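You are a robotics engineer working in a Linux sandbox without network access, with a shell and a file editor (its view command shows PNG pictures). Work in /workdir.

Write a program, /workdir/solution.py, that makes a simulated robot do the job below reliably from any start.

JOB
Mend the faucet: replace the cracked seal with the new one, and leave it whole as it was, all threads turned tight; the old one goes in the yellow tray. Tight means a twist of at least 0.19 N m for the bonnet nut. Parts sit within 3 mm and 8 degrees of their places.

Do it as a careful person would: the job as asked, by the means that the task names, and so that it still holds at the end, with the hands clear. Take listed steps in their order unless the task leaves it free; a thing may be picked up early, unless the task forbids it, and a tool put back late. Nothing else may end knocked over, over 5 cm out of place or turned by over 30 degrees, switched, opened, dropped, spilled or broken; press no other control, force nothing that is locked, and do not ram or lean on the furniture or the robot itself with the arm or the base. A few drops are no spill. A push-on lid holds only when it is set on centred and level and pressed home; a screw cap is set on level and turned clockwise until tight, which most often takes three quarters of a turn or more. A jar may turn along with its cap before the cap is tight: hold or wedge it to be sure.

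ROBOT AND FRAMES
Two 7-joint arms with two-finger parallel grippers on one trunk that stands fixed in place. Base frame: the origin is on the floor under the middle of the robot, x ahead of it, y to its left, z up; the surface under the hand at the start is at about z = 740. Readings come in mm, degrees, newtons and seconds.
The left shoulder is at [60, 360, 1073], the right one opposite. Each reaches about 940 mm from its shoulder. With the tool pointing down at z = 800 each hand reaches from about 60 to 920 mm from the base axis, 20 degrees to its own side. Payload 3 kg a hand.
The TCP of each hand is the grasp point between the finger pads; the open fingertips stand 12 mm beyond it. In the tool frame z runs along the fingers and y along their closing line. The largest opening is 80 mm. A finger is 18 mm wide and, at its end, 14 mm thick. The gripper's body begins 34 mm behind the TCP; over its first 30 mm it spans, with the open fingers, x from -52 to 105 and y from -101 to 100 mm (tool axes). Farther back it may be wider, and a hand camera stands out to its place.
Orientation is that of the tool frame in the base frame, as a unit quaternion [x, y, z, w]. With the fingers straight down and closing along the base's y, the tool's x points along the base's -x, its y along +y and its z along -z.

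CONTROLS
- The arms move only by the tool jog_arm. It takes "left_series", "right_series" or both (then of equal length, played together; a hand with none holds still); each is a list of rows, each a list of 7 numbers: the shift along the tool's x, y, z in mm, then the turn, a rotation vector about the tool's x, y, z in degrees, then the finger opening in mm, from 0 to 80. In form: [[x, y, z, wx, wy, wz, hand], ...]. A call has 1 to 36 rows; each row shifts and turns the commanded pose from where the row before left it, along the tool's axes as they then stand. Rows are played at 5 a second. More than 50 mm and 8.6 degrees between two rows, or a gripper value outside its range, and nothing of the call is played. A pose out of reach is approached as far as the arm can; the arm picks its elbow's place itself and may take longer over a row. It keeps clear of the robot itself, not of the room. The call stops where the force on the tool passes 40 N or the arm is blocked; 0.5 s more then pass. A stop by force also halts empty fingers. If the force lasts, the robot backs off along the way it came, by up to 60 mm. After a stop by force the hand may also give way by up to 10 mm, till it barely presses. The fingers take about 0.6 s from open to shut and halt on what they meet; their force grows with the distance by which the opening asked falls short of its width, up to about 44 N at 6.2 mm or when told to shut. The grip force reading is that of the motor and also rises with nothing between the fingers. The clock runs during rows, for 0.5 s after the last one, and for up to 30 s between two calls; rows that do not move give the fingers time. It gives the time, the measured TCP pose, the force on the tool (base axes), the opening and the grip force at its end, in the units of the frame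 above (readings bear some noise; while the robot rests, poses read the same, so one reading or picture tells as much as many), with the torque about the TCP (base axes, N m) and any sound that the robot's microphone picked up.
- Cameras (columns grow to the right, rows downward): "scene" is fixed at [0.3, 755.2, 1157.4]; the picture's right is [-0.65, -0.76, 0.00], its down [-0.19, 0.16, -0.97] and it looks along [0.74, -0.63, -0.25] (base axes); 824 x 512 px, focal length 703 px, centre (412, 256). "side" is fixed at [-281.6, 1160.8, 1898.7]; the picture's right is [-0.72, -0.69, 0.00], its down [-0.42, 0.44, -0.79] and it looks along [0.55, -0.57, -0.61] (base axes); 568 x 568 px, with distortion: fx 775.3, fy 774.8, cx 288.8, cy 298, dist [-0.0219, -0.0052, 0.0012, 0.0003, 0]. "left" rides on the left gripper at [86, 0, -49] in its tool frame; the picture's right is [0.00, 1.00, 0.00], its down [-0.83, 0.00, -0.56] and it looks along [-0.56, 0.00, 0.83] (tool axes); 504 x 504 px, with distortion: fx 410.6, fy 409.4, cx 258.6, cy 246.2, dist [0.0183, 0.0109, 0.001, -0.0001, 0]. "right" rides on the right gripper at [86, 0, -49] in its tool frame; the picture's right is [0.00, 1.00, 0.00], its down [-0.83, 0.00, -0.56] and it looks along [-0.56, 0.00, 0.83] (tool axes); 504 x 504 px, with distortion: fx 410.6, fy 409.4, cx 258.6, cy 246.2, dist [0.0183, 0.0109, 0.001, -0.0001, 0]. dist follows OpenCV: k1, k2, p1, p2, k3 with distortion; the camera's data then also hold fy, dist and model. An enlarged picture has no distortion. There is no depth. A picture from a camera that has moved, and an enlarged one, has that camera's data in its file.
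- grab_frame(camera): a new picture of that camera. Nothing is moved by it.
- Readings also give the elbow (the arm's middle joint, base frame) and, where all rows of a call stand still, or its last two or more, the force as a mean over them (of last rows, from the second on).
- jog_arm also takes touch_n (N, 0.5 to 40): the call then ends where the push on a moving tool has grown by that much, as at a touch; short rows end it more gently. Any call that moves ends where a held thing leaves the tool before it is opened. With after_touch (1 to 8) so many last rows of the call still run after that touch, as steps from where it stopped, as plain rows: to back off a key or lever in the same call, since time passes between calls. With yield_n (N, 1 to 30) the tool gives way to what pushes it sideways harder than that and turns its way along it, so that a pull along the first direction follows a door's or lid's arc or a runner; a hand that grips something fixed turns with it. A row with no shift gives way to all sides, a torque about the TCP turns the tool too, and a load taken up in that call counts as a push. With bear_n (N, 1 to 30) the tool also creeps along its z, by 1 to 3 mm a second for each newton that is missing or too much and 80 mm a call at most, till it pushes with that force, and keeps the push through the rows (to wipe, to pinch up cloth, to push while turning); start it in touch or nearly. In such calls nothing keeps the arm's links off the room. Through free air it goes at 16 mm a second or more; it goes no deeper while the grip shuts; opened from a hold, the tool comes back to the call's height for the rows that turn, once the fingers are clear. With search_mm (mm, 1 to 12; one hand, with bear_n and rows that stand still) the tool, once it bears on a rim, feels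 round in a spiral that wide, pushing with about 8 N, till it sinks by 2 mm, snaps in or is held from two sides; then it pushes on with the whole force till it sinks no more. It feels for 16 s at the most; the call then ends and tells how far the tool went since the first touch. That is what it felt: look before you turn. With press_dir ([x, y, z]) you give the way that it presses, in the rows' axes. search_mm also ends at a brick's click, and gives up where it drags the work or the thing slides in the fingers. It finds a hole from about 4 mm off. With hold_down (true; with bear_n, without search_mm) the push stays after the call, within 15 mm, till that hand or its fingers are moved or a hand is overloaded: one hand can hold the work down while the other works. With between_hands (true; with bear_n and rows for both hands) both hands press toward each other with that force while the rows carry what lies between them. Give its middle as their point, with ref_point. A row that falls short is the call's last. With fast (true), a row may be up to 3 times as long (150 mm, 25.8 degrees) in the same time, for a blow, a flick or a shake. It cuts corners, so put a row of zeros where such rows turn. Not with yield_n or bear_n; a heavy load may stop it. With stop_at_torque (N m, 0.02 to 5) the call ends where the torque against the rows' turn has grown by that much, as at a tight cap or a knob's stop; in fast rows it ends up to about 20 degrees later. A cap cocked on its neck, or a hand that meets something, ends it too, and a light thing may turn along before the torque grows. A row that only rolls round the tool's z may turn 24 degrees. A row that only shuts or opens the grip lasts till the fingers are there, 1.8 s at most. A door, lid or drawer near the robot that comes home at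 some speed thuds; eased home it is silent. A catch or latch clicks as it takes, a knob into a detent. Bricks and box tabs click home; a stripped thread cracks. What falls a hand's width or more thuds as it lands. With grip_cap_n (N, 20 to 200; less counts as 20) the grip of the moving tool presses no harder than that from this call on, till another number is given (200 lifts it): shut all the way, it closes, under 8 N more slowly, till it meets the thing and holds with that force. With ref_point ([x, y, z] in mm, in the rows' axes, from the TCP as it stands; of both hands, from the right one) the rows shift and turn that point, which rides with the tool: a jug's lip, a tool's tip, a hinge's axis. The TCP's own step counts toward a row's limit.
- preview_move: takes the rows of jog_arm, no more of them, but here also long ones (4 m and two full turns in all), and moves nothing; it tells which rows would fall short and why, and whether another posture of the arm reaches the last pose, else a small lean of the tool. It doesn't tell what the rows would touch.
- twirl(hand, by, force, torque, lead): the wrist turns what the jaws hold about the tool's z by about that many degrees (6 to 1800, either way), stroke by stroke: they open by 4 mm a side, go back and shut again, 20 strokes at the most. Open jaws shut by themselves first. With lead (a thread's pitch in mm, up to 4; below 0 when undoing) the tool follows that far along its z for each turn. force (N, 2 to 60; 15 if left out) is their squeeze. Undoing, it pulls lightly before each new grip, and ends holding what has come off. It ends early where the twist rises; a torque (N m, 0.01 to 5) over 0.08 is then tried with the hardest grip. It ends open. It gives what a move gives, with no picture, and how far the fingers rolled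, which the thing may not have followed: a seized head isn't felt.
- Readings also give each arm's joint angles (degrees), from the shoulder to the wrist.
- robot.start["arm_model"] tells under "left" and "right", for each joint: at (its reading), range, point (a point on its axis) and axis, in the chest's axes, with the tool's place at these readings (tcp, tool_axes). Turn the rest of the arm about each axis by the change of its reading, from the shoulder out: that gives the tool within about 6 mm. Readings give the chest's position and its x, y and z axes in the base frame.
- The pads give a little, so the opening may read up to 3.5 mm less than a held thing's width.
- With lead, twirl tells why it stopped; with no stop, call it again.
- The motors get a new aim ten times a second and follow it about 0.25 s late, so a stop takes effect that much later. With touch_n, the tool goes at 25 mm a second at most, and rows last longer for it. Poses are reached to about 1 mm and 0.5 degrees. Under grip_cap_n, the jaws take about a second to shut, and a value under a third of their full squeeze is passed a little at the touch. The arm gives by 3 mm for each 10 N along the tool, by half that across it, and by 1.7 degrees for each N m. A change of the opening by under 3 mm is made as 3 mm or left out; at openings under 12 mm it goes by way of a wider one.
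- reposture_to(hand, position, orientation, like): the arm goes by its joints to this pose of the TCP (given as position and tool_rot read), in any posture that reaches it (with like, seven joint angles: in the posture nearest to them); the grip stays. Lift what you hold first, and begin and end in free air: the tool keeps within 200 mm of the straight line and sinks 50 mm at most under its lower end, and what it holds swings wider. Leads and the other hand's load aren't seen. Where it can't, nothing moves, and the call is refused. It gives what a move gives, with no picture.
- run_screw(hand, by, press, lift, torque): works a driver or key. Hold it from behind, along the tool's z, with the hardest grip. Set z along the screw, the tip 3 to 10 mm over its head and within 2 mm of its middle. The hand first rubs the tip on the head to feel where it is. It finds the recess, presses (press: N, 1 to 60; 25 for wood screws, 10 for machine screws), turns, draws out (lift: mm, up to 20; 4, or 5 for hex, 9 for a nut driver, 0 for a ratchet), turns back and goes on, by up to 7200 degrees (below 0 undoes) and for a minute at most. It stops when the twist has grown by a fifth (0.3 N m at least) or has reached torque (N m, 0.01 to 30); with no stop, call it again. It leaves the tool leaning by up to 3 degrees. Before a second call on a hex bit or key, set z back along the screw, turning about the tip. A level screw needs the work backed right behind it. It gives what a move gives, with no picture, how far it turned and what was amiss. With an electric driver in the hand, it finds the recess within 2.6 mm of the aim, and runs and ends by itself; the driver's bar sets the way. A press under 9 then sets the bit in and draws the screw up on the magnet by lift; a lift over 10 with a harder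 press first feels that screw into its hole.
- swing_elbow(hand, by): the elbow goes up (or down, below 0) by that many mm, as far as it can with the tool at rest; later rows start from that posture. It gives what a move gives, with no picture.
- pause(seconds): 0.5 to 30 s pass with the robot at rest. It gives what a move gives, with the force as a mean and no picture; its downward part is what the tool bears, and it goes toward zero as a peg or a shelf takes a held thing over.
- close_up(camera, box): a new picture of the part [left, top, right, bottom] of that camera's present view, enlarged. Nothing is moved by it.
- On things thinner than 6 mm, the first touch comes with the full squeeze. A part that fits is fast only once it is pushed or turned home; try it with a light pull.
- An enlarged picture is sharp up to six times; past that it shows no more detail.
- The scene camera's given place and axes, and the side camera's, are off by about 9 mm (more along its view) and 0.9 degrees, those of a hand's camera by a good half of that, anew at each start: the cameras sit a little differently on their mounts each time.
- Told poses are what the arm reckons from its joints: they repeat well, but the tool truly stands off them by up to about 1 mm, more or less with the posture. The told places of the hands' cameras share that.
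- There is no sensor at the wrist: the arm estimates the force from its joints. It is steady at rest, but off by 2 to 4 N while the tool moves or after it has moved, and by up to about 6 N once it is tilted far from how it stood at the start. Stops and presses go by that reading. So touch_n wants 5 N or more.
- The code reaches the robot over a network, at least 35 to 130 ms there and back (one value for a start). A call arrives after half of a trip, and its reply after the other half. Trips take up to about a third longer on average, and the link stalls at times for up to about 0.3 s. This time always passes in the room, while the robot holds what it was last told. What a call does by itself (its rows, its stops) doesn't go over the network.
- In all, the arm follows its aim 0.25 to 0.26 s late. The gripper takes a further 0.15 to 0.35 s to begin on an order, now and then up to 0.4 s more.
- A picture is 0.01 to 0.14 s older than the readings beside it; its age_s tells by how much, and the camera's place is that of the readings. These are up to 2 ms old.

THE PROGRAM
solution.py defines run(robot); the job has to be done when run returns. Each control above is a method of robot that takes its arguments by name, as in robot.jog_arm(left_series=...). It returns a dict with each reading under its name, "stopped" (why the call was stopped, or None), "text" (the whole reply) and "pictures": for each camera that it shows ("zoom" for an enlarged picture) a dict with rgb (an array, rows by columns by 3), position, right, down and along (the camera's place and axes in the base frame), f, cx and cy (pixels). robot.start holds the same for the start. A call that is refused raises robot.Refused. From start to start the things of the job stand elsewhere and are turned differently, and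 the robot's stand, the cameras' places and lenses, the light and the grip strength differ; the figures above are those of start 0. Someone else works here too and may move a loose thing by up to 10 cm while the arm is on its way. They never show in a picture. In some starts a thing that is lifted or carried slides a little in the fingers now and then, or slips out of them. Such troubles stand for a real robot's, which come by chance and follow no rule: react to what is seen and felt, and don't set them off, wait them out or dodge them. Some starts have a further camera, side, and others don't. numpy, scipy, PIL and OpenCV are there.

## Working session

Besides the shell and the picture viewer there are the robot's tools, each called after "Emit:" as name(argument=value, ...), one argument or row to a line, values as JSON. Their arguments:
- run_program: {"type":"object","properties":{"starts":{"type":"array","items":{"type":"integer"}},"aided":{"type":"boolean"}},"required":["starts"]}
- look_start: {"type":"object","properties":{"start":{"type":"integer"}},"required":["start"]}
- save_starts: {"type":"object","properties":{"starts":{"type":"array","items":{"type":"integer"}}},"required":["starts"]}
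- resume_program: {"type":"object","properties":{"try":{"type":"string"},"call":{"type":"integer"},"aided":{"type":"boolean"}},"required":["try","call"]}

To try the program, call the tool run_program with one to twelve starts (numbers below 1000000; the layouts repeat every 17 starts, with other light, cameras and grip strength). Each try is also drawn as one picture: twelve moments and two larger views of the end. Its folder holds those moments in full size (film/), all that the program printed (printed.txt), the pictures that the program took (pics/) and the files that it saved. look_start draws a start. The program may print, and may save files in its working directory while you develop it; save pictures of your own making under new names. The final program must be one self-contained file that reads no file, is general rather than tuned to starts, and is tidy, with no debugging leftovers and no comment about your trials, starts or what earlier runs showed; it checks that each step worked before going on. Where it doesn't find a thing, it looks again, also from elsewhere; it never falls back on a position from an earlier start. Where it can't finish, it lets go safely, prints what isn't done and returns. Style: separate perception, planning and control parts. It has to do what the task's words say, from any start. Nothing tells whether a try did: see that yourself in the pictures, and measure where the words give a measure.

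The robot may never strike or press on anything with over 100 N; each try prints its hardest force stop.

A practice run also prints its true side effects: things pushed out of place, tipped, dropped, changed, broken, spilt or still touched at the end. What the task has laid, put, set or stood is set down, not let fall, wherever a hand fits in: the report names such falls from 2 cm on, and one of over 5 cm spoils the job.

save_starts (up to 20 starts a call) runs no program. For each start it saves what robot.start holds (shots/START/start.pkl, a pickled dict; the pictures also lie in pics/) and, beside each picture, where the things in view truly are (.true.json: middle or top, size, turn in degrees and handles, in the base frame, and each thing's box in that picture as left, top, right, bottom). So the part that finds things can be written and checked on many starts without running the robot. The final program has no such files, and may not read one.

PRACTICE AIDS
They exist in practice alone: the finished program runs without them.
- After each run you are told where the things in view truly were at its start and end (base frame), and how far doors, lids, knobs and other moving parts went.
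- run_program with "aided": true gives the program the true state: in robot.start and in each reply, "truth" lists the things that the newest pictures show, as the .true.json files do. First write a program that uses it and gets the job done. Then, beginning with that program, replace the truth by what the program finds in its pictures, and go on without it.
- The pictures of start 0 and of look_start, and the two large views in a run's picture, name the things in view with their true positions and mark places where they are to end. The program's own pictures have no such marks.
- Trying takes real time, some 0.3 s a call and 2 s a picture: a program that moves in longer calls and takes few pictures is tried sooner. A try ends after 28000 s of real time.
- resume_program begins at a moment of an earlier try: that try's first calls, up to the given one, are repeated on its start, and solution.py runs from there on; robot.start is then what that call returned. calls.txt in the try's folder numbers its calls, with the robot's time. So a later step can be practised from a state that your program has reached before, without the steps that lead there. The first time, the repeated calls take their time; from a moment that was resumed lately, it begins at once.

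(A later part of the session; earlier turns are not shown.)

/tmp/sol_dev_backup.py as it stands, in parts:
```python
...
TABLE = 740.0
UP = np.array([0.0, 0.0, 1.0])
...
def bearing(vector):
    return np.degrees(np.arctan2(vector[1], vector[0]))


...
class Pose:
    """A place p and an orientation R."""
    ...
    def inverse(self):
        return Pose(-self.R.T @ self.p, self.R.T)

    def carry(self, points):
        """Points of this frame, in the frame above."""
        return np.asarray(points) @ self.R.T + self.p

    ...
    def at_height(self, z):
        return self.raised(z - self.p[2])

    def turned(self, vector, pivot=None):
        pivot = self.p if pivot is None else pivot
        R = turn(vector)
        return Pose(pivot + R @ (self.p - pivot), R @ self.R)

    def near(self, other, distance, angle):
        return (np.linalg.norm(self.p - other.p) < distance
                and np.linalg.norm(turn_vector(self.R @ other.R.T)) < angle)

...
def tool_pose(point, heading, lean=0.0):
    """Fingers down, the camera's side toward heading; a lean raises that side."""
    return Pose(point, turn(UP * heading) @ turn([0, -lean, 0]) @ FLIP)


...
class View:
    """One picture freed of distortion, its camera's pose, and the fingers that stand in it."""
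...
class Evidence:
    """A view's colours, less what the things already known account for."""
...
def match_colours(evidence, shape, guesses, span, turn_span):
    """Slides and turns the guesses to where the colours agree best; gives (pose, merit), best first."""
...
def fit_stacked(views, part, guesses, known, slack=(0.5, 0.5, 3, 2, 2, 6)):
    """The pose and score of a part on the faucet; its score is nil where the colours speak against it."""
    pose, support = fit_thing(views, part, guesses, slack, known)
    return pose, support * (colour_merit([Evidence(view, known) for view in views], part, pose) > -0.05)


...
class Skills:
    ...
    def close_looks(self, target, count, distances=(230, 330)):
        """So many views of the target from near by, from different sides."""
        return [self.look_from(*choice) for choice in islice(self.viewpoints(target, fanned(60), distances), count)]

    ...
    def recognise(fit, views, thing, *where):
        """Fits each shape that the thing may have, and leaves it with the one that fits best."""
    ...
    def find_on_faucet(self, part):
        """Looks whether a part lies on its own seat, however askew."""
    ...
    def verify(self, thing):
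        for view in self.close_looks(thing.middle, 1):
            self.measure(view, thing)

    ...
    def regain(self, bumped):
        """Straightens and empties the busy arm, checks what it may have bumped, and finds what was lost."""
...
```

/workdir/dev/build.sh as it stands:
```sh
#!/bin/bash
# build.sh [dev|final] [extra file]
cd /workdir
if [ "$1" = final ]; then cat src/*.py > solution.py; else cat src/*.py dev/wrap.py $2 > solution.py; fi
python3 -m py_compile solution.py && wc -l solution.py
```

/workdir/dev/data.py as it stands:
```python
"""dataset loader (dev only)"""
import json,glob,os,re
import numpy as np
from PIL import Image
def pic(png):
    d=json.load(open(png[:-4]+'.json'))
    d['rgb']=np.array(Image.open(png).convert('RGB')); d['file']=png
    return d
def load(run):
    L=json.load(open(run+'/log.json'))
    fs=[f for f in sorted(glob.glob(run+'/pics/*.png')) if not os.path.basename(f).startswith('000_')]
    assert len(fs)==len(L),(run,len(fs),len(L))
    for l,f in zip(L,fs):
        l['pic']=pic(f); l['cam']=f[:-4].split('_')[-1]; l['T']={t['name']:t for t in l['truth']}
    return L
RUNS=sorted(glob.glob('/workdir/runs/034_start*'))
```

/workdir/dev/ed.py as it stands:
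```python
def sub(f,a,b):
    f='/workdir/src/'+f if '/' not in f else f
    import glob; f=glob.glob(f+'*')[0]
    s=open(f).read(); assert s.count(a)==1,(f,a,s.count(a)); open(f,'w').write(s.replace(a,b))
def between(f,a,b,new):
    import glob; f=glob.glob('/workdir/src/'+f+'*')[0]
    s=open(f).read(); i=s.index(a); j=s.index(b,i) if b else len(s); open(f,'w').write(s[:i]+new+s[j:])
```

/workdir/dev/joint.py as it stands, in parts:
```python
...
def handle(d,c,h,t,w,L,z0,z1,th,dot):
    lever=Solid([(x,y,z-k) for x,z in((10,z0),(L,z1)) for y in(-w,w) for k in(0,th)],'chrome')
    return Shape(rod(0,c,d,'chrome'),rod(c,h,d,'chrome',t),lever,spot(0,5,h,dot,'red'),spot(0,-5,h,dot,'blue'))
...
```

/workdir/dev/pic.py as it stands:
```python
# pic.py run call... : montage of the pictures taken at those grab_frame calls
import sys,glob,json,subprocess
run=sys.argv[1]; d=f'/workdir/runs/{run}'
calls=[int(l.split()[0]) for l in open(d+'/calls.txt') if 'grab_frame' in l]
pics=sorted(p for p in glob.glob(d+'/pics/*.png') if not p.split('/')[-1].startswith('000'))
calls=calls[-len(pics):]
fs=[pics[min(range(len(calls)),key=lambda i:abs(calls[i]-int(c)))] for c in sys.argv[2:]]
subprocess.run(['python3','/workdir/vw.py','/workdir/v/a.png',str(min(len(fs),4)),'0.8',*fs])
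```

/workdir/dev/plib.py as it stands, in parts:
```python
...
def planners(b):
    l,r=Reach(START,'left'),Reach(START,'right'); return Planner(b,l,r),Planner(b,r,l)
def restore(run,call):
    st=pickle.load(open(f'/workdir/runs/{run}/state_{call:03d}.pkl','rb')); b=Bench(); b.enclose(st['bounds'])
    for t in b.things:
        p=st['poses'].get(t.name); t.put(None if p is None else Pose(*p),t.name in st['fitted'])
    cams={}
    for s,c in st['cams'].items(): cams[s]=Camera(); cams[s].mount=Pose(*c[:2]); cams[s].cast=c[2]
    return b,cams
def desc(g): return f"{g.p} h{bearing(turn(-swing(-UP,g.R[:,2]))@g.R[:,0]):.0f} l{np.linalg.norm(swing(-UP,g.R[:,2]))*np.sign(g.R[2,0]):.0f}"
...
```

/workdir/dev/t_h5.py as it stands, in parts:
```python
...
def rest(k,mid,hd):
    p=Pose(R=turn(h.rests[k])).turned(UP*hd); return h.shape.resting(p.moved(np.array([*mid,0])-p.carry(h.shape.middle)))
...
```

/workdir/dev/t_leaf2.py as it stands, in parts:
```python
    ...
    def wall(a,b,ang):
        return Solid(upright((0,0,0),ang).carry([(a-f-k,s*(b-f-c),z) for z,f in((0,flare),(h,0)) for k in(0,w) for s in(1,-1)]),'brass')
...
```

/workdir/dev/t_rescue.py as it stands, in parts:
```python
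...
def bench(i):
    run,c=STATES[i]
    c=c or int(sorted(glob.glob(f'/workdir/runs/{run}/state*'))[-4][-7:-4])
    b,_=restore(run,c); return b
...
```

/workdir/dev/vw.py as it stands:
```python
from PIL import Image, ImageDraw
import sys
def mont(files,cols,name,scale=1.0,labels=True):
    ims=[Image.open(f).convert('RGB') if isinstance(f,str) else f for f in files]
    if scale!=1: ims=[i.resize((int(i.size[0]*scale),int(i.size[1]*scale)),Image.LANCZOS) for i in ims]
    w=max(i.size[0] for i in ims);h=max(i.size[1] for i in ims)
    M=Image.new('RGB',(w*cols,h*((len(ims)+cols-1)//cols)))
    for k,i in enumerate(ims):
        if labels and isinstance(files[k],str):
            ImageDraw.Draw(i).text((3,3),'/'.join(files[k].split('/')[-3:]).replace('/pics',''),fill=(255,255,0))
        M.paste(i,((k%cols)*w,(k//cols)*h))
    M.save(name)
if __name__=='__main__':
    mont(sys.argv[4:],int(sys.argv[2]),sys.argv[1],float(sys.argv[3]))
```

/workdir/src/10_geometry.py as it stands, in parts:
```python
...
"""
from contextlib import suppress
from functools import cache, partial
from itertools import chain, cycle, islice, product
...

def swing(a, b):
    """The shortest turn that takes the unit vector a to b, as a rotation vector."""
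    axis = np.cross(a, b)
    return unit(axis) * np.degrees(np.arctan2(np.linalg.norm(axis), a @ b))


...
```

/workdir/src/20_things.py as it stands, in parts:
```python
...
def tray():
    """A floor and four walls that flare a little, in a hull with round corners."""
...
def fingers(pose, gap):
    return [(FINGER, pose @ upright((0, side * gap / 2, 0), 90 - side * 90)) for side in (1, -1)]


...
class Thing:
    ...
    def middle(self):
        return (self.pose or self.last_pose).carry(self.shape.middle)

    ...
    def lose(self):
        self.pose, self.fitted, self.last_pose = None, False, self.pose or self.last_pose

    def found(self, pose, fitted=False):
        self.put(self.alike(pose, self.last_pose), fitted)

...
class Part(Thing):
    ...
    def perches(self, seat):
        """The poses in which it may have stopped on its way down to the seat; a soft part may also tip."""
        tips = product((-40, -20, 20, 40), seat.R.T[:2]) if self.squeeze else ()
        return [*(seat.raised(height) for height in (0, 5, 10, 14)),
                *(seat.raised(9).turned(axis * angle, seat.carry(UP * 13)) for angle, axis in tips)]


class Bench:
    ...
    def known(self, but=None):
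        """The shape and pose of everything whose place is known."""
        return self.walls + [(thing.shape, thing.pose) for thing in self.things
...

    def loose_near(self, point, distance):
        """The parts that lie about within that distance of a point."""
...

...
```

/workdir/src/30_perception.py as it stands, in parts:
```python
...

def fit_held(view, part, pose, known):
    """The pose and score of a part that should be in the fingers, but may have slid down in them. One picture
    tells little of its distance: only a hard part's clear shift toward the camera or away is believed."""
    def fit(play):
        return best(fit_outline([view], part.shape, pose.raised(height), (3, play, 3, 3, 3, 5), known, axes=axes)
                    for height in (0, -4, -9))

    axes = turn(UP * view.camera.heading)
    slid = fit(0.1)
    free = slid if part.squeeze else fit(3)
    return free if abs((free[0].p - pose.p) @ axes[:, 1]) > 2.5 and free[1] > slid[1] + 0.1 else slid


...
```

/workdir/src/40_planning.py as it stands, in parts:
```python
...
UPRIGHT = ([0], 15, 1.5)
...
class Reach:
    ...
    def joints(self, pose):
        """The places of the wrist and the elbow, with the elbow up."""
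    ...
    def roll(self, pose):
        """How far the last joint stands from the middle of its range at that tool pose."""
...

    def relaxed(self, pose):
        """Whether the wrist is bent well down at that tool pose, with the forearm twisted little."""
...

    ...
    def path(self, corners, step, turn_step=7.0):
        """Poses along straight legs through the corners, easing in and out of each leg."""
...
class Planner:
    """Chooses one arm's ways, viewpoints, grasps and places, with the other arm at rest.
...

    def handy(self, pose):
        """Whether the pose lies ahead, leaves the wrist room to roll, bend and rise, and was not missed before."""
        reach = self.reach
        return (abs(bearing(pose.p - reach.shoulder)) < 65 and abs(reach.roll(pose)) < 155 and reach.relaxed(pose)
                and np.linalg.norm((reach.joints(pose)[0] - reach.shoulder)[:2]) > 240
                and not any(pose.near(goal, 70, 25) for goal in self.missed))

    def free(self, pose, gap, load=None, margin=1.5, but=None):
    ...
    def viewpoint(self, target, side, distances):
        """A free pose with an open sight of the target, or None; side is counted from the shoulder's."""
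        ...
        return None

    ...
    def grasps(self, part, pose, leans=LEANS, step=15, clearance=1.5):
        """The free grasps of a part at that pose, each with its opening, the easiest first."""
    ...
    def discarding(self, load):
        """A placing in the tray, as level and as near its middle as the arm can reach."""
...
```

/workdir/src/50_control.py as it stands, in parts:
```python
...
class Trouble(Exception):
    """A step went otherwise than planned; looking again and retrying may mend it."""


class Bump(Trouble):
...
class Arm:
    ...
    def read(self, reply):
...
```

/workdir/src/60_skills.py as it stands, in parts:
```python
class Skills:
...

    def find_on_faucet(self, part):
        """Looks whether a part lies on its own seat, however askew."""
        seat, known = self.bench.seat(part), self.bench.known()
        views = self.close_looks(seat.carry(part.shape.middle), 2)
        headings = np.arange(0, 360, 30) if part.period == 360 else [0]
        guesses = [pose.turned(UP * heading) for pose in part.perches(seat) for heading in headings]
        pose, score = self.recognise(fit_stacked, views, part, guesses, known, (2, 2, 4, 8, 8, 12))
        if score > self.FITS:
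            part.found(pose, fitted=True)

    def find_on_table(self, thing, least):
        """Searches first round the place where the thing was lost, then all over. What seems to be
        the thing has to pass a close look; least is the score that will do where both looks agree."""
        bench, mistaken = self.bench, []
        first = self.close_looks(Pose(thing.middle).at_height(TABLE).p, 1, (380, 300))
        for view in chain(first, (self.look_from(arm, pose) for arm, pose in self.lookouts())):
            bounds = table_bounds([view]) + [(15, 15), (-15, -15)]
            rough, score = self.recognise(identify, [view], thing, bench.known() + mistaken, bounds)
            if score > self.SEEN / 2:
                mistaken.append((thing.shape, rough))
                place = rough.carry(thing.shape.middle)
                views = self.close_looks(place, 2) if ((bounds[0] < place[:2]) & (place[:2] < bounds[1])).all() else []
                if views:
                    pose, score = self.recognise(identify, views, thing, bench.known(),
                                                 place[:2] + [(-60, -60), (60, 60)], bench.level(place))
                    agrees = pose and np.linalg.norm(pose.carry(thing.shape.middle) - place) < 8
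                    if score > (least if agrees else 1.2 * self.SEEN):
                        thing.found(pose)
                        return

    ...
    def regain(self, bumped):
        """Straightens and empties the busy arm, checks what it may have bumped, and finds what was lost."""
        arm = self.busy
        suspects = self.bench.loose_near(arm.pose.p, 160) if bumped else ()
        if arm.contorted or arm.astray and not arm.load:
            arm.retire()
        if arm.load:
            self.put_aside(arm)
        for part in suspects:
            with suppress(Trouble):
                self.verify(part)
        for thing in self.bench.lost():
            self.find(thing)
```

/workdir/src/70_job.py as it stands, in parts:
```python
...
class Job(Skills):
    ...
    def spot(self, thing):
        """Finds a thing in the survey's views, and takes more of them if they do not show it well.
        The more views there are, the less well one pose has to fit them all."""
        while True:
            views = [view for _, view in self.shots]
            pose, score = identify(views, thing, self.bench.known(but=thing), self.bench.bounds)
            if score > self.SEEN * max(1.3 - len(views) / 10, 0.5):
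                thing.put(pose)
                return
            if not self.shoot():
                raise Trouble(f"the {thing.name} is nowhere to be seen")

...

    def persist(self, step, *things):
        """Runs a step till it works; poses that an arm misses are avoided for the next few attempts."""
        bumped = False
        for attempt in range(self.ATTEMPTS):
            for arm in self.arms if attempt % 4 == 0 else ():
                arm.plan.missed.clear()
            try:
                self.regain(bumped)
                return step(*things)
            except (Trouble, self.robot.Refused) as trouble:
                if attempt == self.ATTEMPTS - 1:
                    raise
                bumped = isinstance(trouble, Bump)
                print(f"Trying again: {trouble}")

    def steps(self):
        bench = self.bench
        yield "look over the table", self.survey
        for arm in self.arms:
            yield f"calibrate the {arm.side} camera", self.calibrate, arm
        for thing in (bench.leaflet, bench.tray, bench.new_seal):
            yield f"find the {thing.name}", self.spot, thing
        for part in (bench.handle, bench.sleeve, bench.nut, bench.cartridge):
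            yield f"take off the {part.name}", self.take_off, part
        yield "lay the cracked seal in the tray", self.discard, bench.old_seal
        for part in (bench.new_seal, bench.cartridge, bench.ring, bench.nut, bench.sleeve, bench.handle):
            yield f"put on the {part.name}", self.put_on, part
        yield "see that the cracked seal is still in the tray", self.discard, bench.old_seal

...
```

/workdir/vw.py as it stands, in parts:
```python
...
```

```bash
cd /workdir/dev && python3 - <<'EOF'
from ed import *
sub('40', '''    def handy(self, pose):
        """Whether the pose lies ahead, leaves the wrist room to roll, bend and rise, and was not missed before."""
        reach = self.reach
        return (abs(bearing(pose.p - reach.shoulder)) < 65 and abs(reach.roll(pose)) < 155 and reach.relaxed(pose)
                and np.linalg.norm((reach.joints(pose)[0] - reach.shoulder)[:2]) > 240
                and not any(pose.near(goal, 70, 25) for goal in self.missed))
''', '''    def elbow_room(self, pose):
        """Whether the elbow keeps off the side wall. The arm swings it outward to spare a wrist that is rolled far."""
        reach, bounds = self.reach, self.bench.bounds
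        room = np.inf if bounds is None else np.abs(reach.joints(pose)[1][1] - bounds[:, 1]).min()
        return room > 150 + max(reach.inward * reach.roll(pose), 0) ** 2 / 170

    def handy(self, pose):
        """Whether the pose lies ahead, leaves the wrist room to roll, bend and rise, and was not missed before."""
        reach = self.reach
        return (abs(bearing(pose.p - reach.shoulder)) < 65 and abs(reach.roll(pose)) < 155 and reach.relaxed(pose)
                and np.linalg.norm((reach.joints(pose)[0] - reach.shoulder)[:2]) > 240 and self.elbow_room(pose)
                and not any(pose.near(goal, 70, 25) for goal in self.missed))
''')
sub('50', '''    """A step went otherwise than planned; looking again and retrying may mend it."""

''', '''    """A step went otherwise than planned; looking again and retrying may mend it. patience is how often
    the same trouble may come before the step is given up."""

    patience = 9


class Missing(Trouble):
    """A search of the whole table did not turn a thing up."""

    patience = 3

''')
sub('60', '''        raise Trouble(f"the {thing.name} is nowhere to be seen")''', '''        raise Missing(f"the {thing.name} is nowhere to be seen")''')
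sub('70', '''                raise Trouble(f"the {thing.name} is nowhere to be seen")''', '''                raise Missing(f"the {thing.name} is nowhere to be seen")''')
between('70', '    def persist(', '    def steps(', '''    def persist(self, step, *things):
        """Runs a step till it works; poses that an arm misses are avoided for the next few attempts."""
        bumped, troubles = False, Counter()
        for attempt in range(self.ATTEMPTS):
            for arm in self.arms if attempt % 4 == 0 else ():
                arm.plan.missed.clear()
            try:
                self.regain(bumped)
                return step(*things)
            except (Trouble, self.robot.Refused) as trouble:
                troubles[str(trouble)] += 1
                if attempt == self.ATTEMPTS - 1 or troubles[str(trouble)] == getattr(trouble, "patience", 5):
                    raise
                bumped = isinstance(trouble, Bump)
                print(f"Trying again: {trouble}")

''')
sub('10', 'from contextlib import suppress\n', 'from collections import Counter\nfrom contextlib import suppress\n')
EOF
cd /workdir; grep -n "loose_near" src/*.py; cat dev/t_tray2.py | head -40
```

```text
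src/20_things.py:199:    def loose_near(self, point, distance):
src/60_skills.py:250:        crowd = (other for other in self.bench.loose_near(part.middle, 110) if other is not part
src/60_skills.py:267:        suspects = self.bench.loose_near(arm.pose.p, 160) if bumped else ()
from plib import *
b,c=restore('059_start12',int(sys.argv[1])); L,R=planners(b)
s=b.new_seal; b.old_seal.put(upright((450,-200,740)))
for xy in [tuple(b.tray.pose.carry((x,y,0))[:2].round()) for x,y in ((-31,24),(40,-26),(0,26),(41,0),(20,10))]:
    s.put(upright((*xy,744.5),20)); print(xy,b.tray.pose.local(s.pose.p))
    for P,n in((L,'L'),(R,'R')):
        t=time.time(); g=next(P.grasps(s,s.pose,*SEARCHES[1]),None); print(n,'grasp',g and desc(g[0]),round(time.time()-t,1),end=' | ')
        t=time.time(); d=P.dragging(s); print('drag',d and (desc(d[0]),d[2]),round(time.time()-t,1),flush=True)
```

```bash
cd /workdir/dev && python3 - <<'EOF'
from ed import *
sub('20', '''    def loose_near(self, point, distance):
        """The parts that lie about within that distance of a point."""
        return [part for part in self.parts if part.pose and not part.fitted
                and np.linalg.norm((part.middle - point)[:2]) < distance]
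''', '''    def loose_near(self, point, distance, *others):
        """Those of the parts, and of any other things given, that lie about within that distance of a point."""
        return [thing for thing in (*others, *self.parts) if thing.pose and not thing.fitted
                and np.linalg.norm((thing.middle - point)[:2]) < distance]
''')
sub('60', '''self.bench.loose_near(arm.pose.p, 160) if bumped else ()''', '''self.bench.loose_near(arm.pose.p, 160, self.bench.tray) if bumped else ()''')
sub('60', '''        for part in suspects:
            with suppress(Trouble):
                self.verify(part)
''', '''        for thing in suspects:
            with suppress(Trouble):
                self.verify(thing)
''')
EOF
cat > t_room.py <<'EOF'
from plib import *
import os
seen=set()
orig=Planner.elbow_room
for d in sorted(glob.glob('/workdir/runs/0[78]*'))[::-1]:
    st=sorted(glob.glob(d+'/state_*.pkl')); n=int(d.split('start')[1])
    if not st or n%17 in seen: continue
    b,c=restore(os.path.basename(d),int(st[0][-7:-4]))
    if not b.handle.fitted or b.tray.pose is None or b.new_seal.pose is None: continue
    seen.add(n%17); out=[]
    for f in (lambda s,p:True, orig):
        Planner.elbow_room=f
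        L,R=planners(b)
        cal=[sum(P.viewpoint(b.faucet.pose.carry(UP*140),s,(240,300,380)) is not None for s in sides) for P,sides in ((L,(60,0,-60,-120,-170)),(R,(-60,0,60)))]
        load=b.old_seal,tool_pose(UP*14,0).inverse()
        dis=[(lambda x: x and desc(x[0])[-9:])(P.discarding(load)) for P in (L,R)]
        gr=[(lambda x: x and desc(x[0])[-9:])(next(P.grasps(b.new_seal,b.new_seal.pose,*UPRIGHT),None)) for P in (L,R)]
        mid=(L.reach.rest.p+R.reach.rest.p)/2; lo=''
        for side,ahead,across in product((0,70,-70),(280,-80),(140,420,-100,-300)):
            t=Pose(mid+(ahead,across,0)).at_height(TABLE).p
            lo+=next((k for k,P in zip('LR',(L,R)) if P.viewpoint(t,side,(520,430))),'.')
        out.append((cal,dis,gr,lo))
    print(n%17,b.bounds[:,1],out[0],'SAME' if out[0]==out[1] else '\n      -> '+str(out[1]),flush=True)
EOF
python3 t_room.py
```

```text
6 [-525.  710.] ([5, 3], [None, '] h-0 l15'], ['6] h90 l0', '] h105 l0'], '.LLLLLLL.LRRLLLR.LLRLLLL') 
      -> ([5, 3], [None, '] h-0 l15'], ['6] h90 l0', '] h105 l0'], '.LLLLLLL.LRRLLL..LLRLLLL')
5 [-580.  680.] ([5, 3], [None, ' h-163 l0'], ['7] h90 l0', '] h120 l0'], 'L.LLLLLLL.RRLLLRL.LRLLLL') SAME
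4 [-635.  660.] ([5, 3], [' h-39 l15', ' h-164 l0'], ['5] h90 l0', '] h120 l0'], '..LLLLLLL.RRLLLR..RRLLLL') SAME
3 [-580.  680.] ([5, 3], ['1] h8 l40', ' h-160 l0'], ['8] h90 l0', '] h105 l0'], 'L.LLLLLLL.RRLLLRL.LRLLLL') SAME
2 [-520.  705.] ([5, 3], ['3] h5 l15', ' h-160 l0'], ['4] h90 l0', '] h105 l0'], '.LLLLLLL.LRRLLLR.LLRLLLL') 
      -> ([5, 3], ['3] h5 l15', ' h-160 l0'], ['4] h90 l0', '] h105 l0'], '.LLLLLLL.LRRLLL..LLRLLLL')
1 [-635.  665.] ([5, 3], [' h-30 l15', 'h-171 l15'], [None, None], 'LLLLLLLLLLRRLLLRLLLRLLLL') SAME
0 [-580.  700.] ([5, 3], [None, '] h-1 l40'], ['] h120 l0', '] h120 l0'], 'L.LLLLLLL.RRLLLRL.RRLLLL') SAME
16 [-580.  710.] ([5, 3], [' h-39 l15', ' h-164 l0'], [None, None], 'LLLLLLLLLLRRLLLRLLLRLLLL') SAME
15 [-525.  705.] ([5, 3], [None, '] h21 l15'], ['] h150 l0', '] h150 l0'], 'RLLLLLLLLLRRLLLRLLLRLLLL') 
      -> ([5, 3], [None, '] h21 l15'], ['] h150 l0', '] h150 l0'], 'RLLLLLLLLLRRLLL.LLLRLLLL')
14 [-530.  680.] ([5, 3], [' h-11 l15', ' h-158 l0'], ['4] h90 l0', '] h105 l0'], 'R.LLLLLLL.RRLLLRL.LRLLLL') 
      -> ([5, 3], [' h-11 l15', ' h-158 l0'], ['4] h90 l0', '] h105 l0'], 'R.LLLLLLL.RRLLL.L.LRLLLL')
13 [-565.  680.] ([5, 3], [None, '] h20 l28'], [None, '] h135 l0'], 'LLLLLLLLLLRRLLLRLLRRLLLL') SAME
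12 [-620.  665.] ([5, 3], ['] h139 l0', ' h-161 l0'], [None, '5] h90 l0'], 'LLLLLLLLLLRRLLLRLLLRLLLL') SAME
11 [-530.  695.] ([5, 3], [' h-11 l40', ' h-21 l15'], ['4] h90 l0', '] h120 l0'], '.LLLLLLL.LRRLLLR.LLRLLLL') 
      -> ([5, 3], [' h-11 l40', ' h-21 l15'], ['4] h90 l0', '] h120 l0'], '.LLLLLLL.LRRLLL..LLRLLLL')
10 [-570.  685.] ([5, 3], ['9] h7 l40', ' h-161 l0'], ['4] h90 l0', '] h105 l0'], 'L.LLLLLLL.RRLLLRL.LRLLLL') SAME
9 [-620.   660.1] ([5, 3], [None, '-141 l-15'], [None, '3] h90 l0'], 'L.LLLLLLL.RRLLLRL.RRLLLL') SAME
8 [-575.  705.] ([5, 3], [None, ' h-164 l0'], ['5] h90 l0', '] h105 l0'], 'LLLLLLLLLLRRLLLRLLLRLLLL') SAME
7 [-665.  615.] ([5, 3], [None, '] h13 l28'], [None, '4] h90 l0'], 'LLRLLLLLLLRRLLLRLLLRLLLL') SAME
```

```bash
cd /workdir && sed -i "s|pics=sorted(p for p in glob.glob(d+'/pics/\*.png') if not p.split('/')\[-1\].startswith('000'))|pics=sorted((p for p in glob.glob(d+'/pics/*.png') if not p.split('/')[-1].startswith('000')),key=lambda p:int(p.split('/')[-1].split('_')[0]))|" dev/pic.py && grep -n -A8 'INJECT' runs/084_start176/printed.txt | cut -c1-150 | tail -32;  grep -n -A8 'INJECT' runs/084_start174/printed.txt | cut -c1-150 | tail -12; grep 'id handle' runs/084_start174/printed.txt | head -40 | cut -c1-100
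```

```text
62:INJECT cracked seal (-202.2 66.9 69.4) call 122
63-   122 heard: thud
64-Trying again: the part slipped out of the fingers
65-  130 id cracked seal s0.53 (504.5 215.9 740.0) h90 t0.0 E(-0.5 -0.1 0.6) 5s
66-  134 id cracked seal s0.72 (504.3 216.2 739.9) h-90 t0.0 E(-0.7 0.2 0.5) 8s
67-  136 trk cracked seal s0.66 (504.5 216.4 740.0) h90 t0.0 E(-0.4 0.4 0.6)
68-  138 trk cracked seal s0.67 (504.5 216.3 739.9) h90 t0.1 E(-0.5 0.3 0.5)
69-  140 feel l (-0.4 -0.3 34.9)>(0.0 -0.0 0.1) h15 l0 w56.2
70-  142 feel l (-0.2 -0.1 -16.0)>(0.4 -0.0 -0.2) h15 l0 w32.4
--
93:INJECT new seal (-44.9 -65.6 119.6) call 188
94-   188 heard: thud
95-Trying again: the part slipped out of the fingers
96-  198 stk new seal s0.00 (719.0 122.0 861.5) h88 t12.6 E(61.2 89.1 122.0) tilt0 off(2.3 0.5 5.5)
97-  200 id new seal s0.55 (658.2 31.2 740.0) h-58 t0.0 E(0.2 -0.8 0.6) 5s
98-  204 id new seal s0.58 (658.1 31.6 740.1) h-60 t0.0 E(0.1 -0.4 0.7) 11s
99-  206 trk new seal s0.67 (657.9 31.8 740.3) h-60 t0.1 E(-0.1 -0.2 0.9)
100-  208 trk new seal s0.67 (658.0 32.1 740.1) h-60 t0.1 E(-0.0 0.1 0.7)
101-  210 feel l (0.2 0.3 35.3)>(0.4 0.4 0.3) h90 l0 w56.2
--
115:INJECT new seal (0.0 -0.0 144.0) call 237
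116-Trying again: the part slipped out of the fingers
117-  247 stk new seal s0.45 (718.0 120.5 855.8) h83 t6.2 E(-8.6 -6.8 0.4) tilt0 off(0.7 1.5 -0.2)
118-  249 id new seal s0.26 (824.2 108.8 757.5) h-32 t95.5 E(99.5 -14.3 -103.0) tilt0 4s
119-  253 id new seal s0.00 none 5s
120-  257 id new seal s0.00 none
121-  261 id new seal s0.24 (804.7 101.6 756.7) h155 t87.2 E(75.8 -29.6 -103.1) tilt0 4s
122-  265 id new seal s0.00 (738.5 84.1 757.0) h-25 t90.0 E(15.7 -44.9 -103.0) tilt0 7s
123-  267 id new seal s0.23 (782.3 154.9 757.0) h-14 t90.9 E(56.4 32.4 -103.1) tilt0 6s
19:INJECT handle (-51.0 57.1 189.4) call 39
20-   39 heard: thud
21-Trying again: the part slipped out of the fingers
22-  47 id handle s0.00 none
23-  51 id handle s0.00 none
24-  55 id handle s0.00 none
25-  57 id handle s0.00 none
26-  61 id handle s0.00 none
27-  65 id handle s0.08 (644.9 91.2 762.6) h-4 t93.0 E(-65.0 -94.1 -4.5) tilt0 3s
  47 id handle s0.00 none
  51 id handle s0.00 none
  55 id handle s0.00 none
  57 id handle s0.00 none
  61 id handle s0.00 none
  65 id handle s0.08 (644.9 91.2 762.6) h-4 t93.0 E(-65.0 -94.1 -4.5) tilt0 3s
  67 id handle s0.00 none
  69 id handle s0.00 none
  71 id handle s0.00 none
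  73 id handle s0.00 none
  75 id handle s0.00 none
  77 id handle s0.15 (648.9 -38.1 761.3) h82 t94.1 E(-107.9 -165.3 -4.8) tilt0
  81 id handle s0.00 none
  83 id handle s0.04 (469.4 -393.0 760.1) h-67 t90.3 E(-277.3 -597.9 -4.7) tilt0
  87 id handle s0.30 (197.3 193.5 759.7) h97 t91.6 E(-533.4 66.3 -4.9) tilt0 4s
  91 id handle s0.14 (199.8 234.7 758.9) h82 t90.8 E(-556.8 107.7 -5.9) tilt0 9s
  94 id handle s0.00 none
  96 id handle s0.00 none
  100 id handle s0.00 none
  102 id handle s0.07 (644.8 94.8 763.5) h15 t95.7 E(-60.5 -78.2 -4.6) tilt0 3s
  104 id handle s0.16 (693.6 -37.1 761.0) h179 t92.9 E(-86.3 -219.5 -4.9) tilt0
  110 id handle s0.03 (646.6 -26.9 740.0) h12 t0.0 E(-62.1 -184.3 -2.1) 5s
  112 id handle s0.25 (234.7 354.8 756.1) h-90 t80.8 E(-527.1 153.6 -4.8) tilt0 4s
  114 id handle s0.00 none
  116 id handle s0.00 none
  118 id handle s0.28 (211.3 -280.3 768.3) h91 t176.0 E(-533.9 -408.4 -7.9) tilt0 4s
  124 id handle s0.00 none
  128 id handle s0.00 none
  132 id handle s0.00 none
  134 id handle s0.00 none
  138 id handle s0.00 none
  142 id handle s0.10 (643.6 92.0 763.7) h-2 t95.1 E(-65.8 -91.9 -4.5) tilt0
  144 id handle s0.00 none
  146 id handle s0.00 none
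  148 id handle s0.00 none
  150 id handle s0.00 none
  152 id handle s0.07 (855.9 -527.0 759.0) h-134 t89.9 E(99.8 -730.2 -4.9) tilt0
  154 id handle s0.12 (644.3 -32.5 762.0) h5 t95.4 E(-62.9 -212.5 -4.7) tilt0
  158 id handle s0.00 none
  162 id handle s0.00 none
```

```bash
cd /workdir && python3 dev/pic.py 084_start176 245 247 && cp v/a.png v/b.png && python3 dev/pic.py 084_start174 47 51 55 57 && python3 - <<'EOF'
import json
for r,n,a,b in (('084_start176','new seal',240,262),('084_start174','faucet handle',40,70)):
    L=json.load(open(f'/workdir/runs/{r}/log.json'))
    for e in L:
        for t in e['truth']:
            if t['name']==n and a<e['call']<b: print(e['call'],{k:v for k,v in t.items() if k not in('name','box')})
EOF
```

```text
245 {'centre': [727.0, 127.0, 860.0], 'size': [34.0, 34.0, 9.0], 'yaw': 112.0, 'tilt': 0, 'foot_top_z': [856.0, 865.0]}
247 {'centre': [727.0, 127.0, 860.0], 'size': [34.0, 34.0, 9.0], 'yaw': 112.0, 'tilt': 0, 'foot_top_z': [856.0, 865.0]}
249 {'centre': [727.0, 127.0, 860.0], 'size': [34.0, 34.0, 9.0], 'yaw': 112.0, 'tilt': 0, 'foot_top_z': [856.0, 865.0]}
251 {'centre': [727.0, 127.0, 860.0], 'size': [34.0, 34.0, 9.0], 'yaw': 112.0, 'tilt': 0, 'foot_top_z': [856.0, 865.0]}
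253 {'centre': [727.0, 127.0, 860.0], 'size': [34.0, 34.0, 9.0], 'yaw': 112.0, 'tilt': 0, 'foot_top_z': [856.0, 865.0]}
257 {'centre': [727.0, 127.0, 860.0], 'size': [34.0, 34.0, 9.0], 'yaw': 112.0, 'tilt': 0, 'foot_top_z': [856.0, 865.0]}
261 {'centre': [727.0, 127.0, 860.0], 'size': [34.0, 34.0, 9.0], 'yaw': 112.0, 'tilt': 0, 'foot_top_z': [856.0, 865.0]}
47 {'centre': [744.0, 165.0, 760.0], 'size': [112.0, 40.0, 35.0], 'yaw': -178.0, 'tilt': 0, 'foot_top_z': [743.0, 778.0]}
51 {'centre': [744.0, 165.0, 760.0], 'size': [112.0, 40.0, 35.0], 'yaw': -178.0, 'tilt': 0, 'foot_top_z': [743.0, 778.0]}
55 {'centre': [744.0, 165.0, 760.0], 'size': [112.0, 40.0, 35.0], 'yaw': -178.0, 'tilt': 0, 'foot_top_z': [743.0, 778.0]}
57 {'centre': [744.0, 165.0, 760.0], 'size': [112.0, 40.0, 35.0], 'yaw': -178.0, 'tilt': 0, 'foot_top_z': [743.0, 778.0]}
61 {'centre': [744.0, 165.0, 760.0], 'size': [112.0, 40.0, 35.0], 'yaw': -178.0, 'tilt': 0, 'foot_top_z': [743.0, 778.0]}
65 {'centre': [744.0, 165.0, 760.0], 'size': [112.0, 40.0, 35.0], 'yaw': -178.0, 'tilt': 0, 'foot_top_z': [743.0, 778.0]}
67 {'centre': [744.0, 165.0, 760.0], 'size': [112.0, 40.0, 35.0], 'yaw': -178.0, 'tilt': 0, 'foot_top_z': [743.0, 778.0]}
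69 {'centre': [744.0, 165.0, 760.0], 'size': [112.0, 40.0, 35.0], 'yaw': -178.0, 'tilt': 0, 'foot_top_z': [743.0, 778.0]}
```

View /workdir/v/b.png

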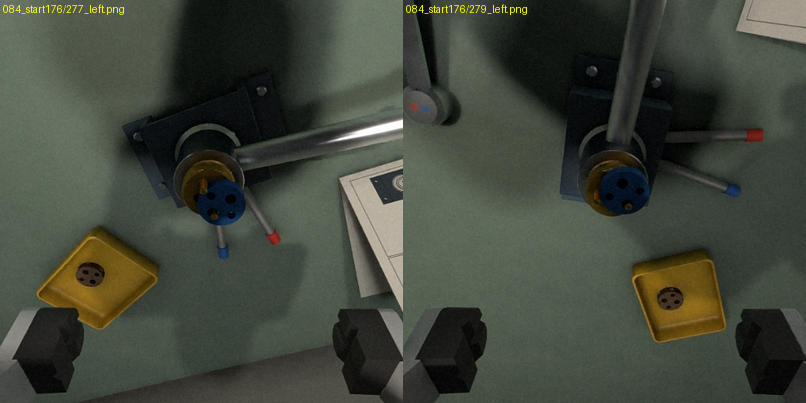

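View /workdir/v/a.png

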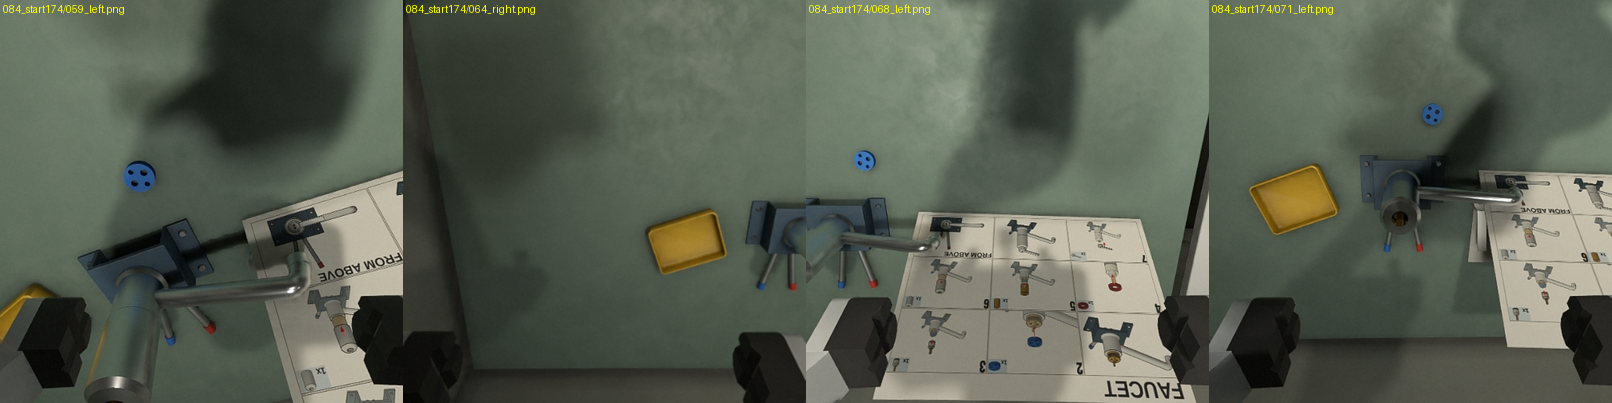

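```bash
cd /workdir/dev && cat data.py | head -50; python3 - <<'EOF'
from ed import *
sub('30', '''def fit_held(''', '''def identify_stacked(views, part, seat, known):
    """The pose and score of a part that may lie anyhow on its seat, also well off the middle."""
    headings = np.arange(0, 360, 30) if part.period == 360 else [0]
    guesses = [pose.turned(UP * heading) for pose in part.perches(seat) for heading in headings]
    shifted = match_colours([Evidence(view, known) for view in views], part.shape, guesses, 20, 0)
    return fit_stacked(views, part, guesses + [pose for pose, _ in shifted], known, (2, 2, 4, 8, 8, 12))


def fit_held(''')
between('60', '    def find_on_faucet', '    def find_on_table', '''    def find_on_faucet(self, part):
        seat = self.bench.seat(part)
        views = self.close_looks(seat.carry(part.shape.middle), 2)
        pose, score = self.recognise(identify_stacked, views, part, seat, self.bench.known())
        if score > self.FITS:
            part.found(pose, fitted=True)

''')
EOF
ls ../runs/084_start176/*.pkl; grep -l 'stk .*s0.00' ../runs/0[6-8]*/printed.txt | wc -l
```

```text
"""dataset loader (dev only)"""
import json,glob,os,re
import numpy as np
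from PIL import Image
def pic(png):
    d=json.load(open(png[:-4]+'.json'))
    d['rgb']=np.array(Image.open(png).convert('RGB')); d['file']=png
    return d
def load(run):
    L=json.load(open(run+'/log.json'))
    fs=[f for f in sorted(glob.glob(run+'/pics/*.png')) if not os.path.basename(f).startswith('000_')]
    assert len(fs)==len(L),(run,len(fs),len(L))
    for l,f in zip(L,fs):
        l['pic']=pic(f); l['cam']=f[:-4].split('_')[-1]; l['T']={t['name']:t for t in l['truth']}
    return L
RUNS=sorted(glob.glob('/workdir/runs/034_start*'))
../runs/084_start176/state_028.pkl
../runs/084_start176/state_046.pkl
../runs/084_start176/state_062.pkl
../runs/084_start176/state_081.pkl
../runs/084_start176/state_096.pkl
../runs/084_start176/state_176.pkl
17
```

```bash
cd /workdir/dev && cat > t_stack.py <<'EOF'
from plib import *
import os,re
def views_of(d,calls,cams):
    L=json.load(open(d+'/log.json'))
    fs=sorted((f for f in glob.glob(d+'/pics/*.png') if not os.path.basename(f).startswith('000_')),key=lambda p:int(os.path.basename(p).split('_')[0]))
    idx=[i for i,l in enumerate(L) if l['call']==calls][0]
    out=[]
    for i in (idx-1,idx):
        l=L[i]; cam=fs[i][:-4].split('_')[-1]
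        out.append(View(pic(fs[i]),cams[cam],fingers(Pose(l['p'],l['R']),l['gap'])))
    return out,{t['name']:t for t in L[idx]['truth']}
NAMES={'cracked seal':'cracked seal','new seal':'new seal','cartridge':'faucet cartridge','nut':'bonnet nut','sleeve':'trim sleeve','handle':'faucet handle','ring':'pressure ring'}
for d in sorted(glob.glob('/workdir/runs/0[78]*')):
    t=open(d+'/printed.txt').read().split('\n'); done=0
    if not any(l.startswith('STEP survey') for l in t): continue
    for i,l in enumerate(t):
        m=re.match(r'  (\d+) stk ([a-z ]+) s(\S+)',l)
        if m and t[i-1].startswith('Trying') and ('slipped' in t[i-1] or 'not where' in t[i-1]) and done<3:
            n=int(m[1]); sts=[int(s[-7:-4]) for s in sorted(glob.glob(d+'/state_???.pkl')) if int(s[-7:-4])<n]
            if not sts: continue
            done+=1
            b,c=restore(os.path.basename(d),sts[-1]); part=next(p for p in b.parts if p.name==m[2]); part.lose()
            vs,T=views_of(d,n,c); t0=time.time()
            pose,s=identify_stacked(vs,part,b.seat(part),b.known())
            tr=T.get(NAMES[part.name],{}).get('centre')
            print(d[-12:],n,part.name,'old',m[3],'new %.2f'%s,pose.carry(part.shape.middle),'h%.0f t%.0f'%(pose.heading,pose.tilt),'truth',tr,'%.0fs'%(time.time()-t0),flush=True)
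EOF
python3 t_stack.py
```

```text
074_start124 70 nut old 0.61 new 0.65 [669.6  70.8 876.5] h78 t0 truth [670.0, 70.0, 876.0] 1s
074_start129 60 sleeve old 0.72 new 0.72 [670.7  69.8 879.3] h89 t0 truth [670.0, 70.0, 880.0] 1s
084_start166 88 nut old 0.00 new 0.00 [669.8  69.  883.4] h87 t3 truth None 1s
084_start166 126 cartridge old 0.00 new 0.00 [669.9  69.7 893.6] h115 t4 truth None 2s
084_start169 88 nut old 0.80 new 0.80 [670.3  70.3 883.1] h74 t0 truth [670.0, 70.0, 883.0] 1s
084_start169 128 cartridge old 0.00 new 0.00 [670.3  68.8 892.5] h45 t3 truth None 2s
084_start170 49 handle old 0.00 new 0.26 [663.4 124.1 938. ] h90 t5 truth [667.0, 435.0, 751.0] 6s
084_start171 86 nut old 0.80 new 0.80 [670.5  20.3 882.5] h94 t0 truth [670.0, 20.0, 883.0] 1s
084_start172 88 nut old 0.74 new 0.74 [719.4 119.  881.9] h75 t0 truth [720.0, 120.0, 883.0] 1s
084_start172 107 nut old 0.76 new 0.76 [719.4 118.8 881.5] h77 t0 truth [720.0, 120.0, 883.0] 1s
084_start175 221 cartridge old 0.00 new 0.00 [669.7  70.  896.7] h97 t3 truth None 2s
084_start176 198 new seal old 0.00 new 0.00 [719.2 121.1 866. ] h88 t13 truth [658.0, 32.0, 744.0] 3s
084_start176 247 new seal old 0.45 new 0.88 [726.9 126.6 860.3] h112 t1 truth [727.0, 127.0, 860.0] 3s
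084_start176 597 new seal old 0.44 new 0.86 [726.8 126.9 860.9] h112 t2 truth [727.0, 127.0, 860.0] 3s
```

```bash
cd /workdir && sed -n '/STEP take_off nut/,+42p' runs/084_start169/printed.txt | cut -c1-130; python3 - <<'EOF'
import json
L=json.load(open('/workdir/runs/084_start169/log.json'))
for e in L:
    for t in e['truth']:
        if t['name'] in('faucet cartridge','bonnet nut','pressure ring') and 70<e['call']<160: print(e['call'],t['name'],t.get('centre'),t.get('tilt'))
EOF
```

```text
STEP take_off nut c67 t142 cpu47
  69 stk nut s0.82 (670.4 70.0 844.2) h75 t0.1 E(0.4 -0.1 0.7) off(-0.2 -0.1 0.2)
  71 feel l (-0.0 -0.3 34.8)>(0.1 0.2 -0.2) h105 l0 w70.0
   72 twirl -1800 dz 3.5 None gap 70.2 63s
   74 twirl -1032 dz 3.6 None gap 71.8 67s
  76 feel l (0.0 0.0 -16.0)>(-0.1 0.0 -0.1) h280 l0 w46.8
  77 held nut s0.86 (670.3 70.7 866.0) h-77 t0.1 E(0.3 0.7 0.5) mv(0.5 0.1 -0.2)
INJECT nut (0.1 0.5 183.1) call 78
Trying again: the part slipped out of the fingers
  88 stk nut s0.80 (670.2 70.4 850.6) h74 t0.4 E(0.3 0.3 0.1) off(0.2 0.1 6.6)
  90 stk nut s0.83 (670.4 69.8 850.0) h-76 t0.2 E(0.4 -0.3 -0.5) off(-0.4 -0.1 6.0)
  92 feel l (-0.4 -0.6 34.9)>(-0.5 -0.4 -0.3) h104 l0 w70.0
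   93 twirl -504 dz 4.9 None gap 70.0 48s
  95 feel l (0.0 0.0 -16.0)>(0.0 0.0 0.1) h252 l1 w46.8
  96 held nut s0.63 (670.8 71.5 865.9) h-103 t0.5 E(1.0 1.6 -0.6) mv(0.2 -0.3 -0.5)
INJECT nut (-108.1 82.9 145.1) call 98
   98 heard: thud
Trying again: the part slipped out of the fingers
  106 id nut s0.73 (574.6 152.6 763.4) h11 t90.1 E(1.5 -0.4 -0.7) 3s
  110 id nut s0.70 (573.7 153.4 765.4) h22 t91.1 E(0.6 0.4 0.8) 6s
STEP take_off cartridge c110 t394 cpu62
  112 stk cartridge s0.80 (670.5 69.8 864.7) h91 t0.2 E(0.6 -0.2 0.2) off(-0.4 -0.1 -0.3)
  114 feel l (0.7 -0.2 35.0)>(-0.1 -0.3 -0.6) h91 l0 w57.0
  116 feel l (-0.1 -0.3 -16.6)>(0.6 -0.1 -0.6) h91 l0 w33.8
  117 held cartridge s0.79 (671.7 70.1 881.2) h92 t0.3 E(0.6 -0.0 0.7) mv(0.6 0.1 0.6)
INJECT cartridge (-26.2 20.4 147.2) call 118
   118 heard: thud
   120 heard: thud, thud
Trying again: the part slipped out of the fingers
  128 stk cartridge s0.00 (670.8 70.3 858.0) h45 t2.6 off(0.1 -0.5 -7.0)
  128 stk cartridge s0.00 (670.0 71.1 860.6) h112 t2.3 off(0.9 0.3 -4.4)
  130 id cartridge s0.03 (479.8 146.6 761.7) h-126 t97.7
  130 id cartridge s0.04 (480.1 145.7 761.2) h93 t96.4
  134 id cartridge s0.00 none
  134 id cartridge s0.00 none
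  138 id cartridge s0.00 none
  138 id cartridge s0.00 none
  140 id cartridge s0.00 none
  140 id cartridge s0.00 none
  142 id cartridge s0.02 (491.7 78.4 756.0) h-9 t87.5
  142 id cartridge s0.06 (489.0 75.1 759.9) h-180 t94.4
  144 id cartridge s0.00 none
  144 id cartridge s0.00 none
77 faucet cartridge [670.0, 70.0, 899.0] 0
77 bonnet nut [670.0, 70.0, 898.0] 0
86 faucet cartridge [670.0, 70.0, 899.0] 0
86 pressure ring [670.0, 70.0, 900.0] 0
86 bonnet nut [670.0, 70.0, 883.0] 0
88 faucet cartridge [670.0, 70.0, 899.0] 0
88 pressure ring [670.0, 70.0, 900.0] 0
88 bonnet nut [670.0, 70.0, 883.0] 0
90 faucet cartridge [670.0, 70.0, 899.0] 0
90 pressure ring [670.0, 70.0, 900.0] 0
90 bonnet nut [670.0, 70.0, 883.0] 0
96 faucet cartridge [670.0, 70.0, 899.0] 0
96 bonnet nut [670.0, 70.0, 899.0] 0
106 faucet cartridge [670.0, 70.0, 899.0] 0
106 bonnet nut [579.0, 121.0, 764.0] 90
108 bonnet nut [579.0, 121.0, 764.0] 90
110 faucet cartridge [670.0, 70.0, 899.0] 0
110 bonnet nut [579.0, 121.0, 764.0] 90
112 faucet cartridge [670.0, 70.0, 899.0] 0
112 pressure ring [670.0, 70.0, 900.0] 0
112 bonnet nut [579.0, 121.0, 764.0] 90
117 faucet cartridge [671.0, 70.0, 915.0] 0
117 pressure ring [671.0, 70.0, 916.0] 0
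117 bonnet nut [579.0, 121.0, 764.0] 90
126 bonnet nut [543.0, 110.0, 763.0] 90
128 bonnet nut [543.0, 110.0, 763.0] 90
130 pressure ring [517.0, 316.0, 744.0] 180
130 bonnet nut [543.0, 110.0, 763.0] 90
134 pressure ring [517.0, 316.0, 744.0] 180
134 bonnet nut [543.0, 110.0, 763.0] 90
138 pressure ring [517.0, 316.0, 744.0] 180
138 bonnet nut [543.0, 110.0, 763.0] 90
140 pressure ring [517.0, 316.0, 744.0] 180
140 bonnet nut [543.0, 110.0, 763.0] 90
142 pressure ring [517.0, 316.0, 744.0] 180
142 bonnet nut [543.0, 110.0, 763.0] 90
144 pressure ring [517.0, 316.0, 744.0] 180
146 bonnet nut [543.0, 110.0, 763.0] 90
150 pressure ring [517.0, 316.0, 744.0] 180
150 bonnet nut [543.0, 110.0, 763.0] 90
152 pressure ring [517.0, 316.0, 744.0] 180
152 bonnet nut [543.0, 110.0, 763.0] 90
154 bonnet nut [543.0, 110.0, 763.0] 90
158 pressure ring [517.0, 316.0, 744.0] 180
158 bonnet nut [543.0, 110.0, 763.0] 90
```

```bash
cd /workdir/dev && python3 - <<'EOF'
from ed import *
sub('60', '''                views = self.close_looks(place, 2) if ((bounds[0] < place[:2]) & (place[:2] < bounds[1])).all() else []
''', '''                views = self.close_looks(place, 2) if within(place, bounds) and within(place, bench.bounds) else []
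''')
sub('10', '''def swing(a, b):''', '''def within(point, bounds):
    """Whether a point lies between the lowest and the highest x and y."""
    return ((bounds[0] < point[:2]) & (point[:2] < bounds[1])).all()


def swing(a, b):''')
EOF
cd /workdir && cat src/*.py | awk 'length>120' ; dev/build.sh dev
```

```text
1903 solution.py
```

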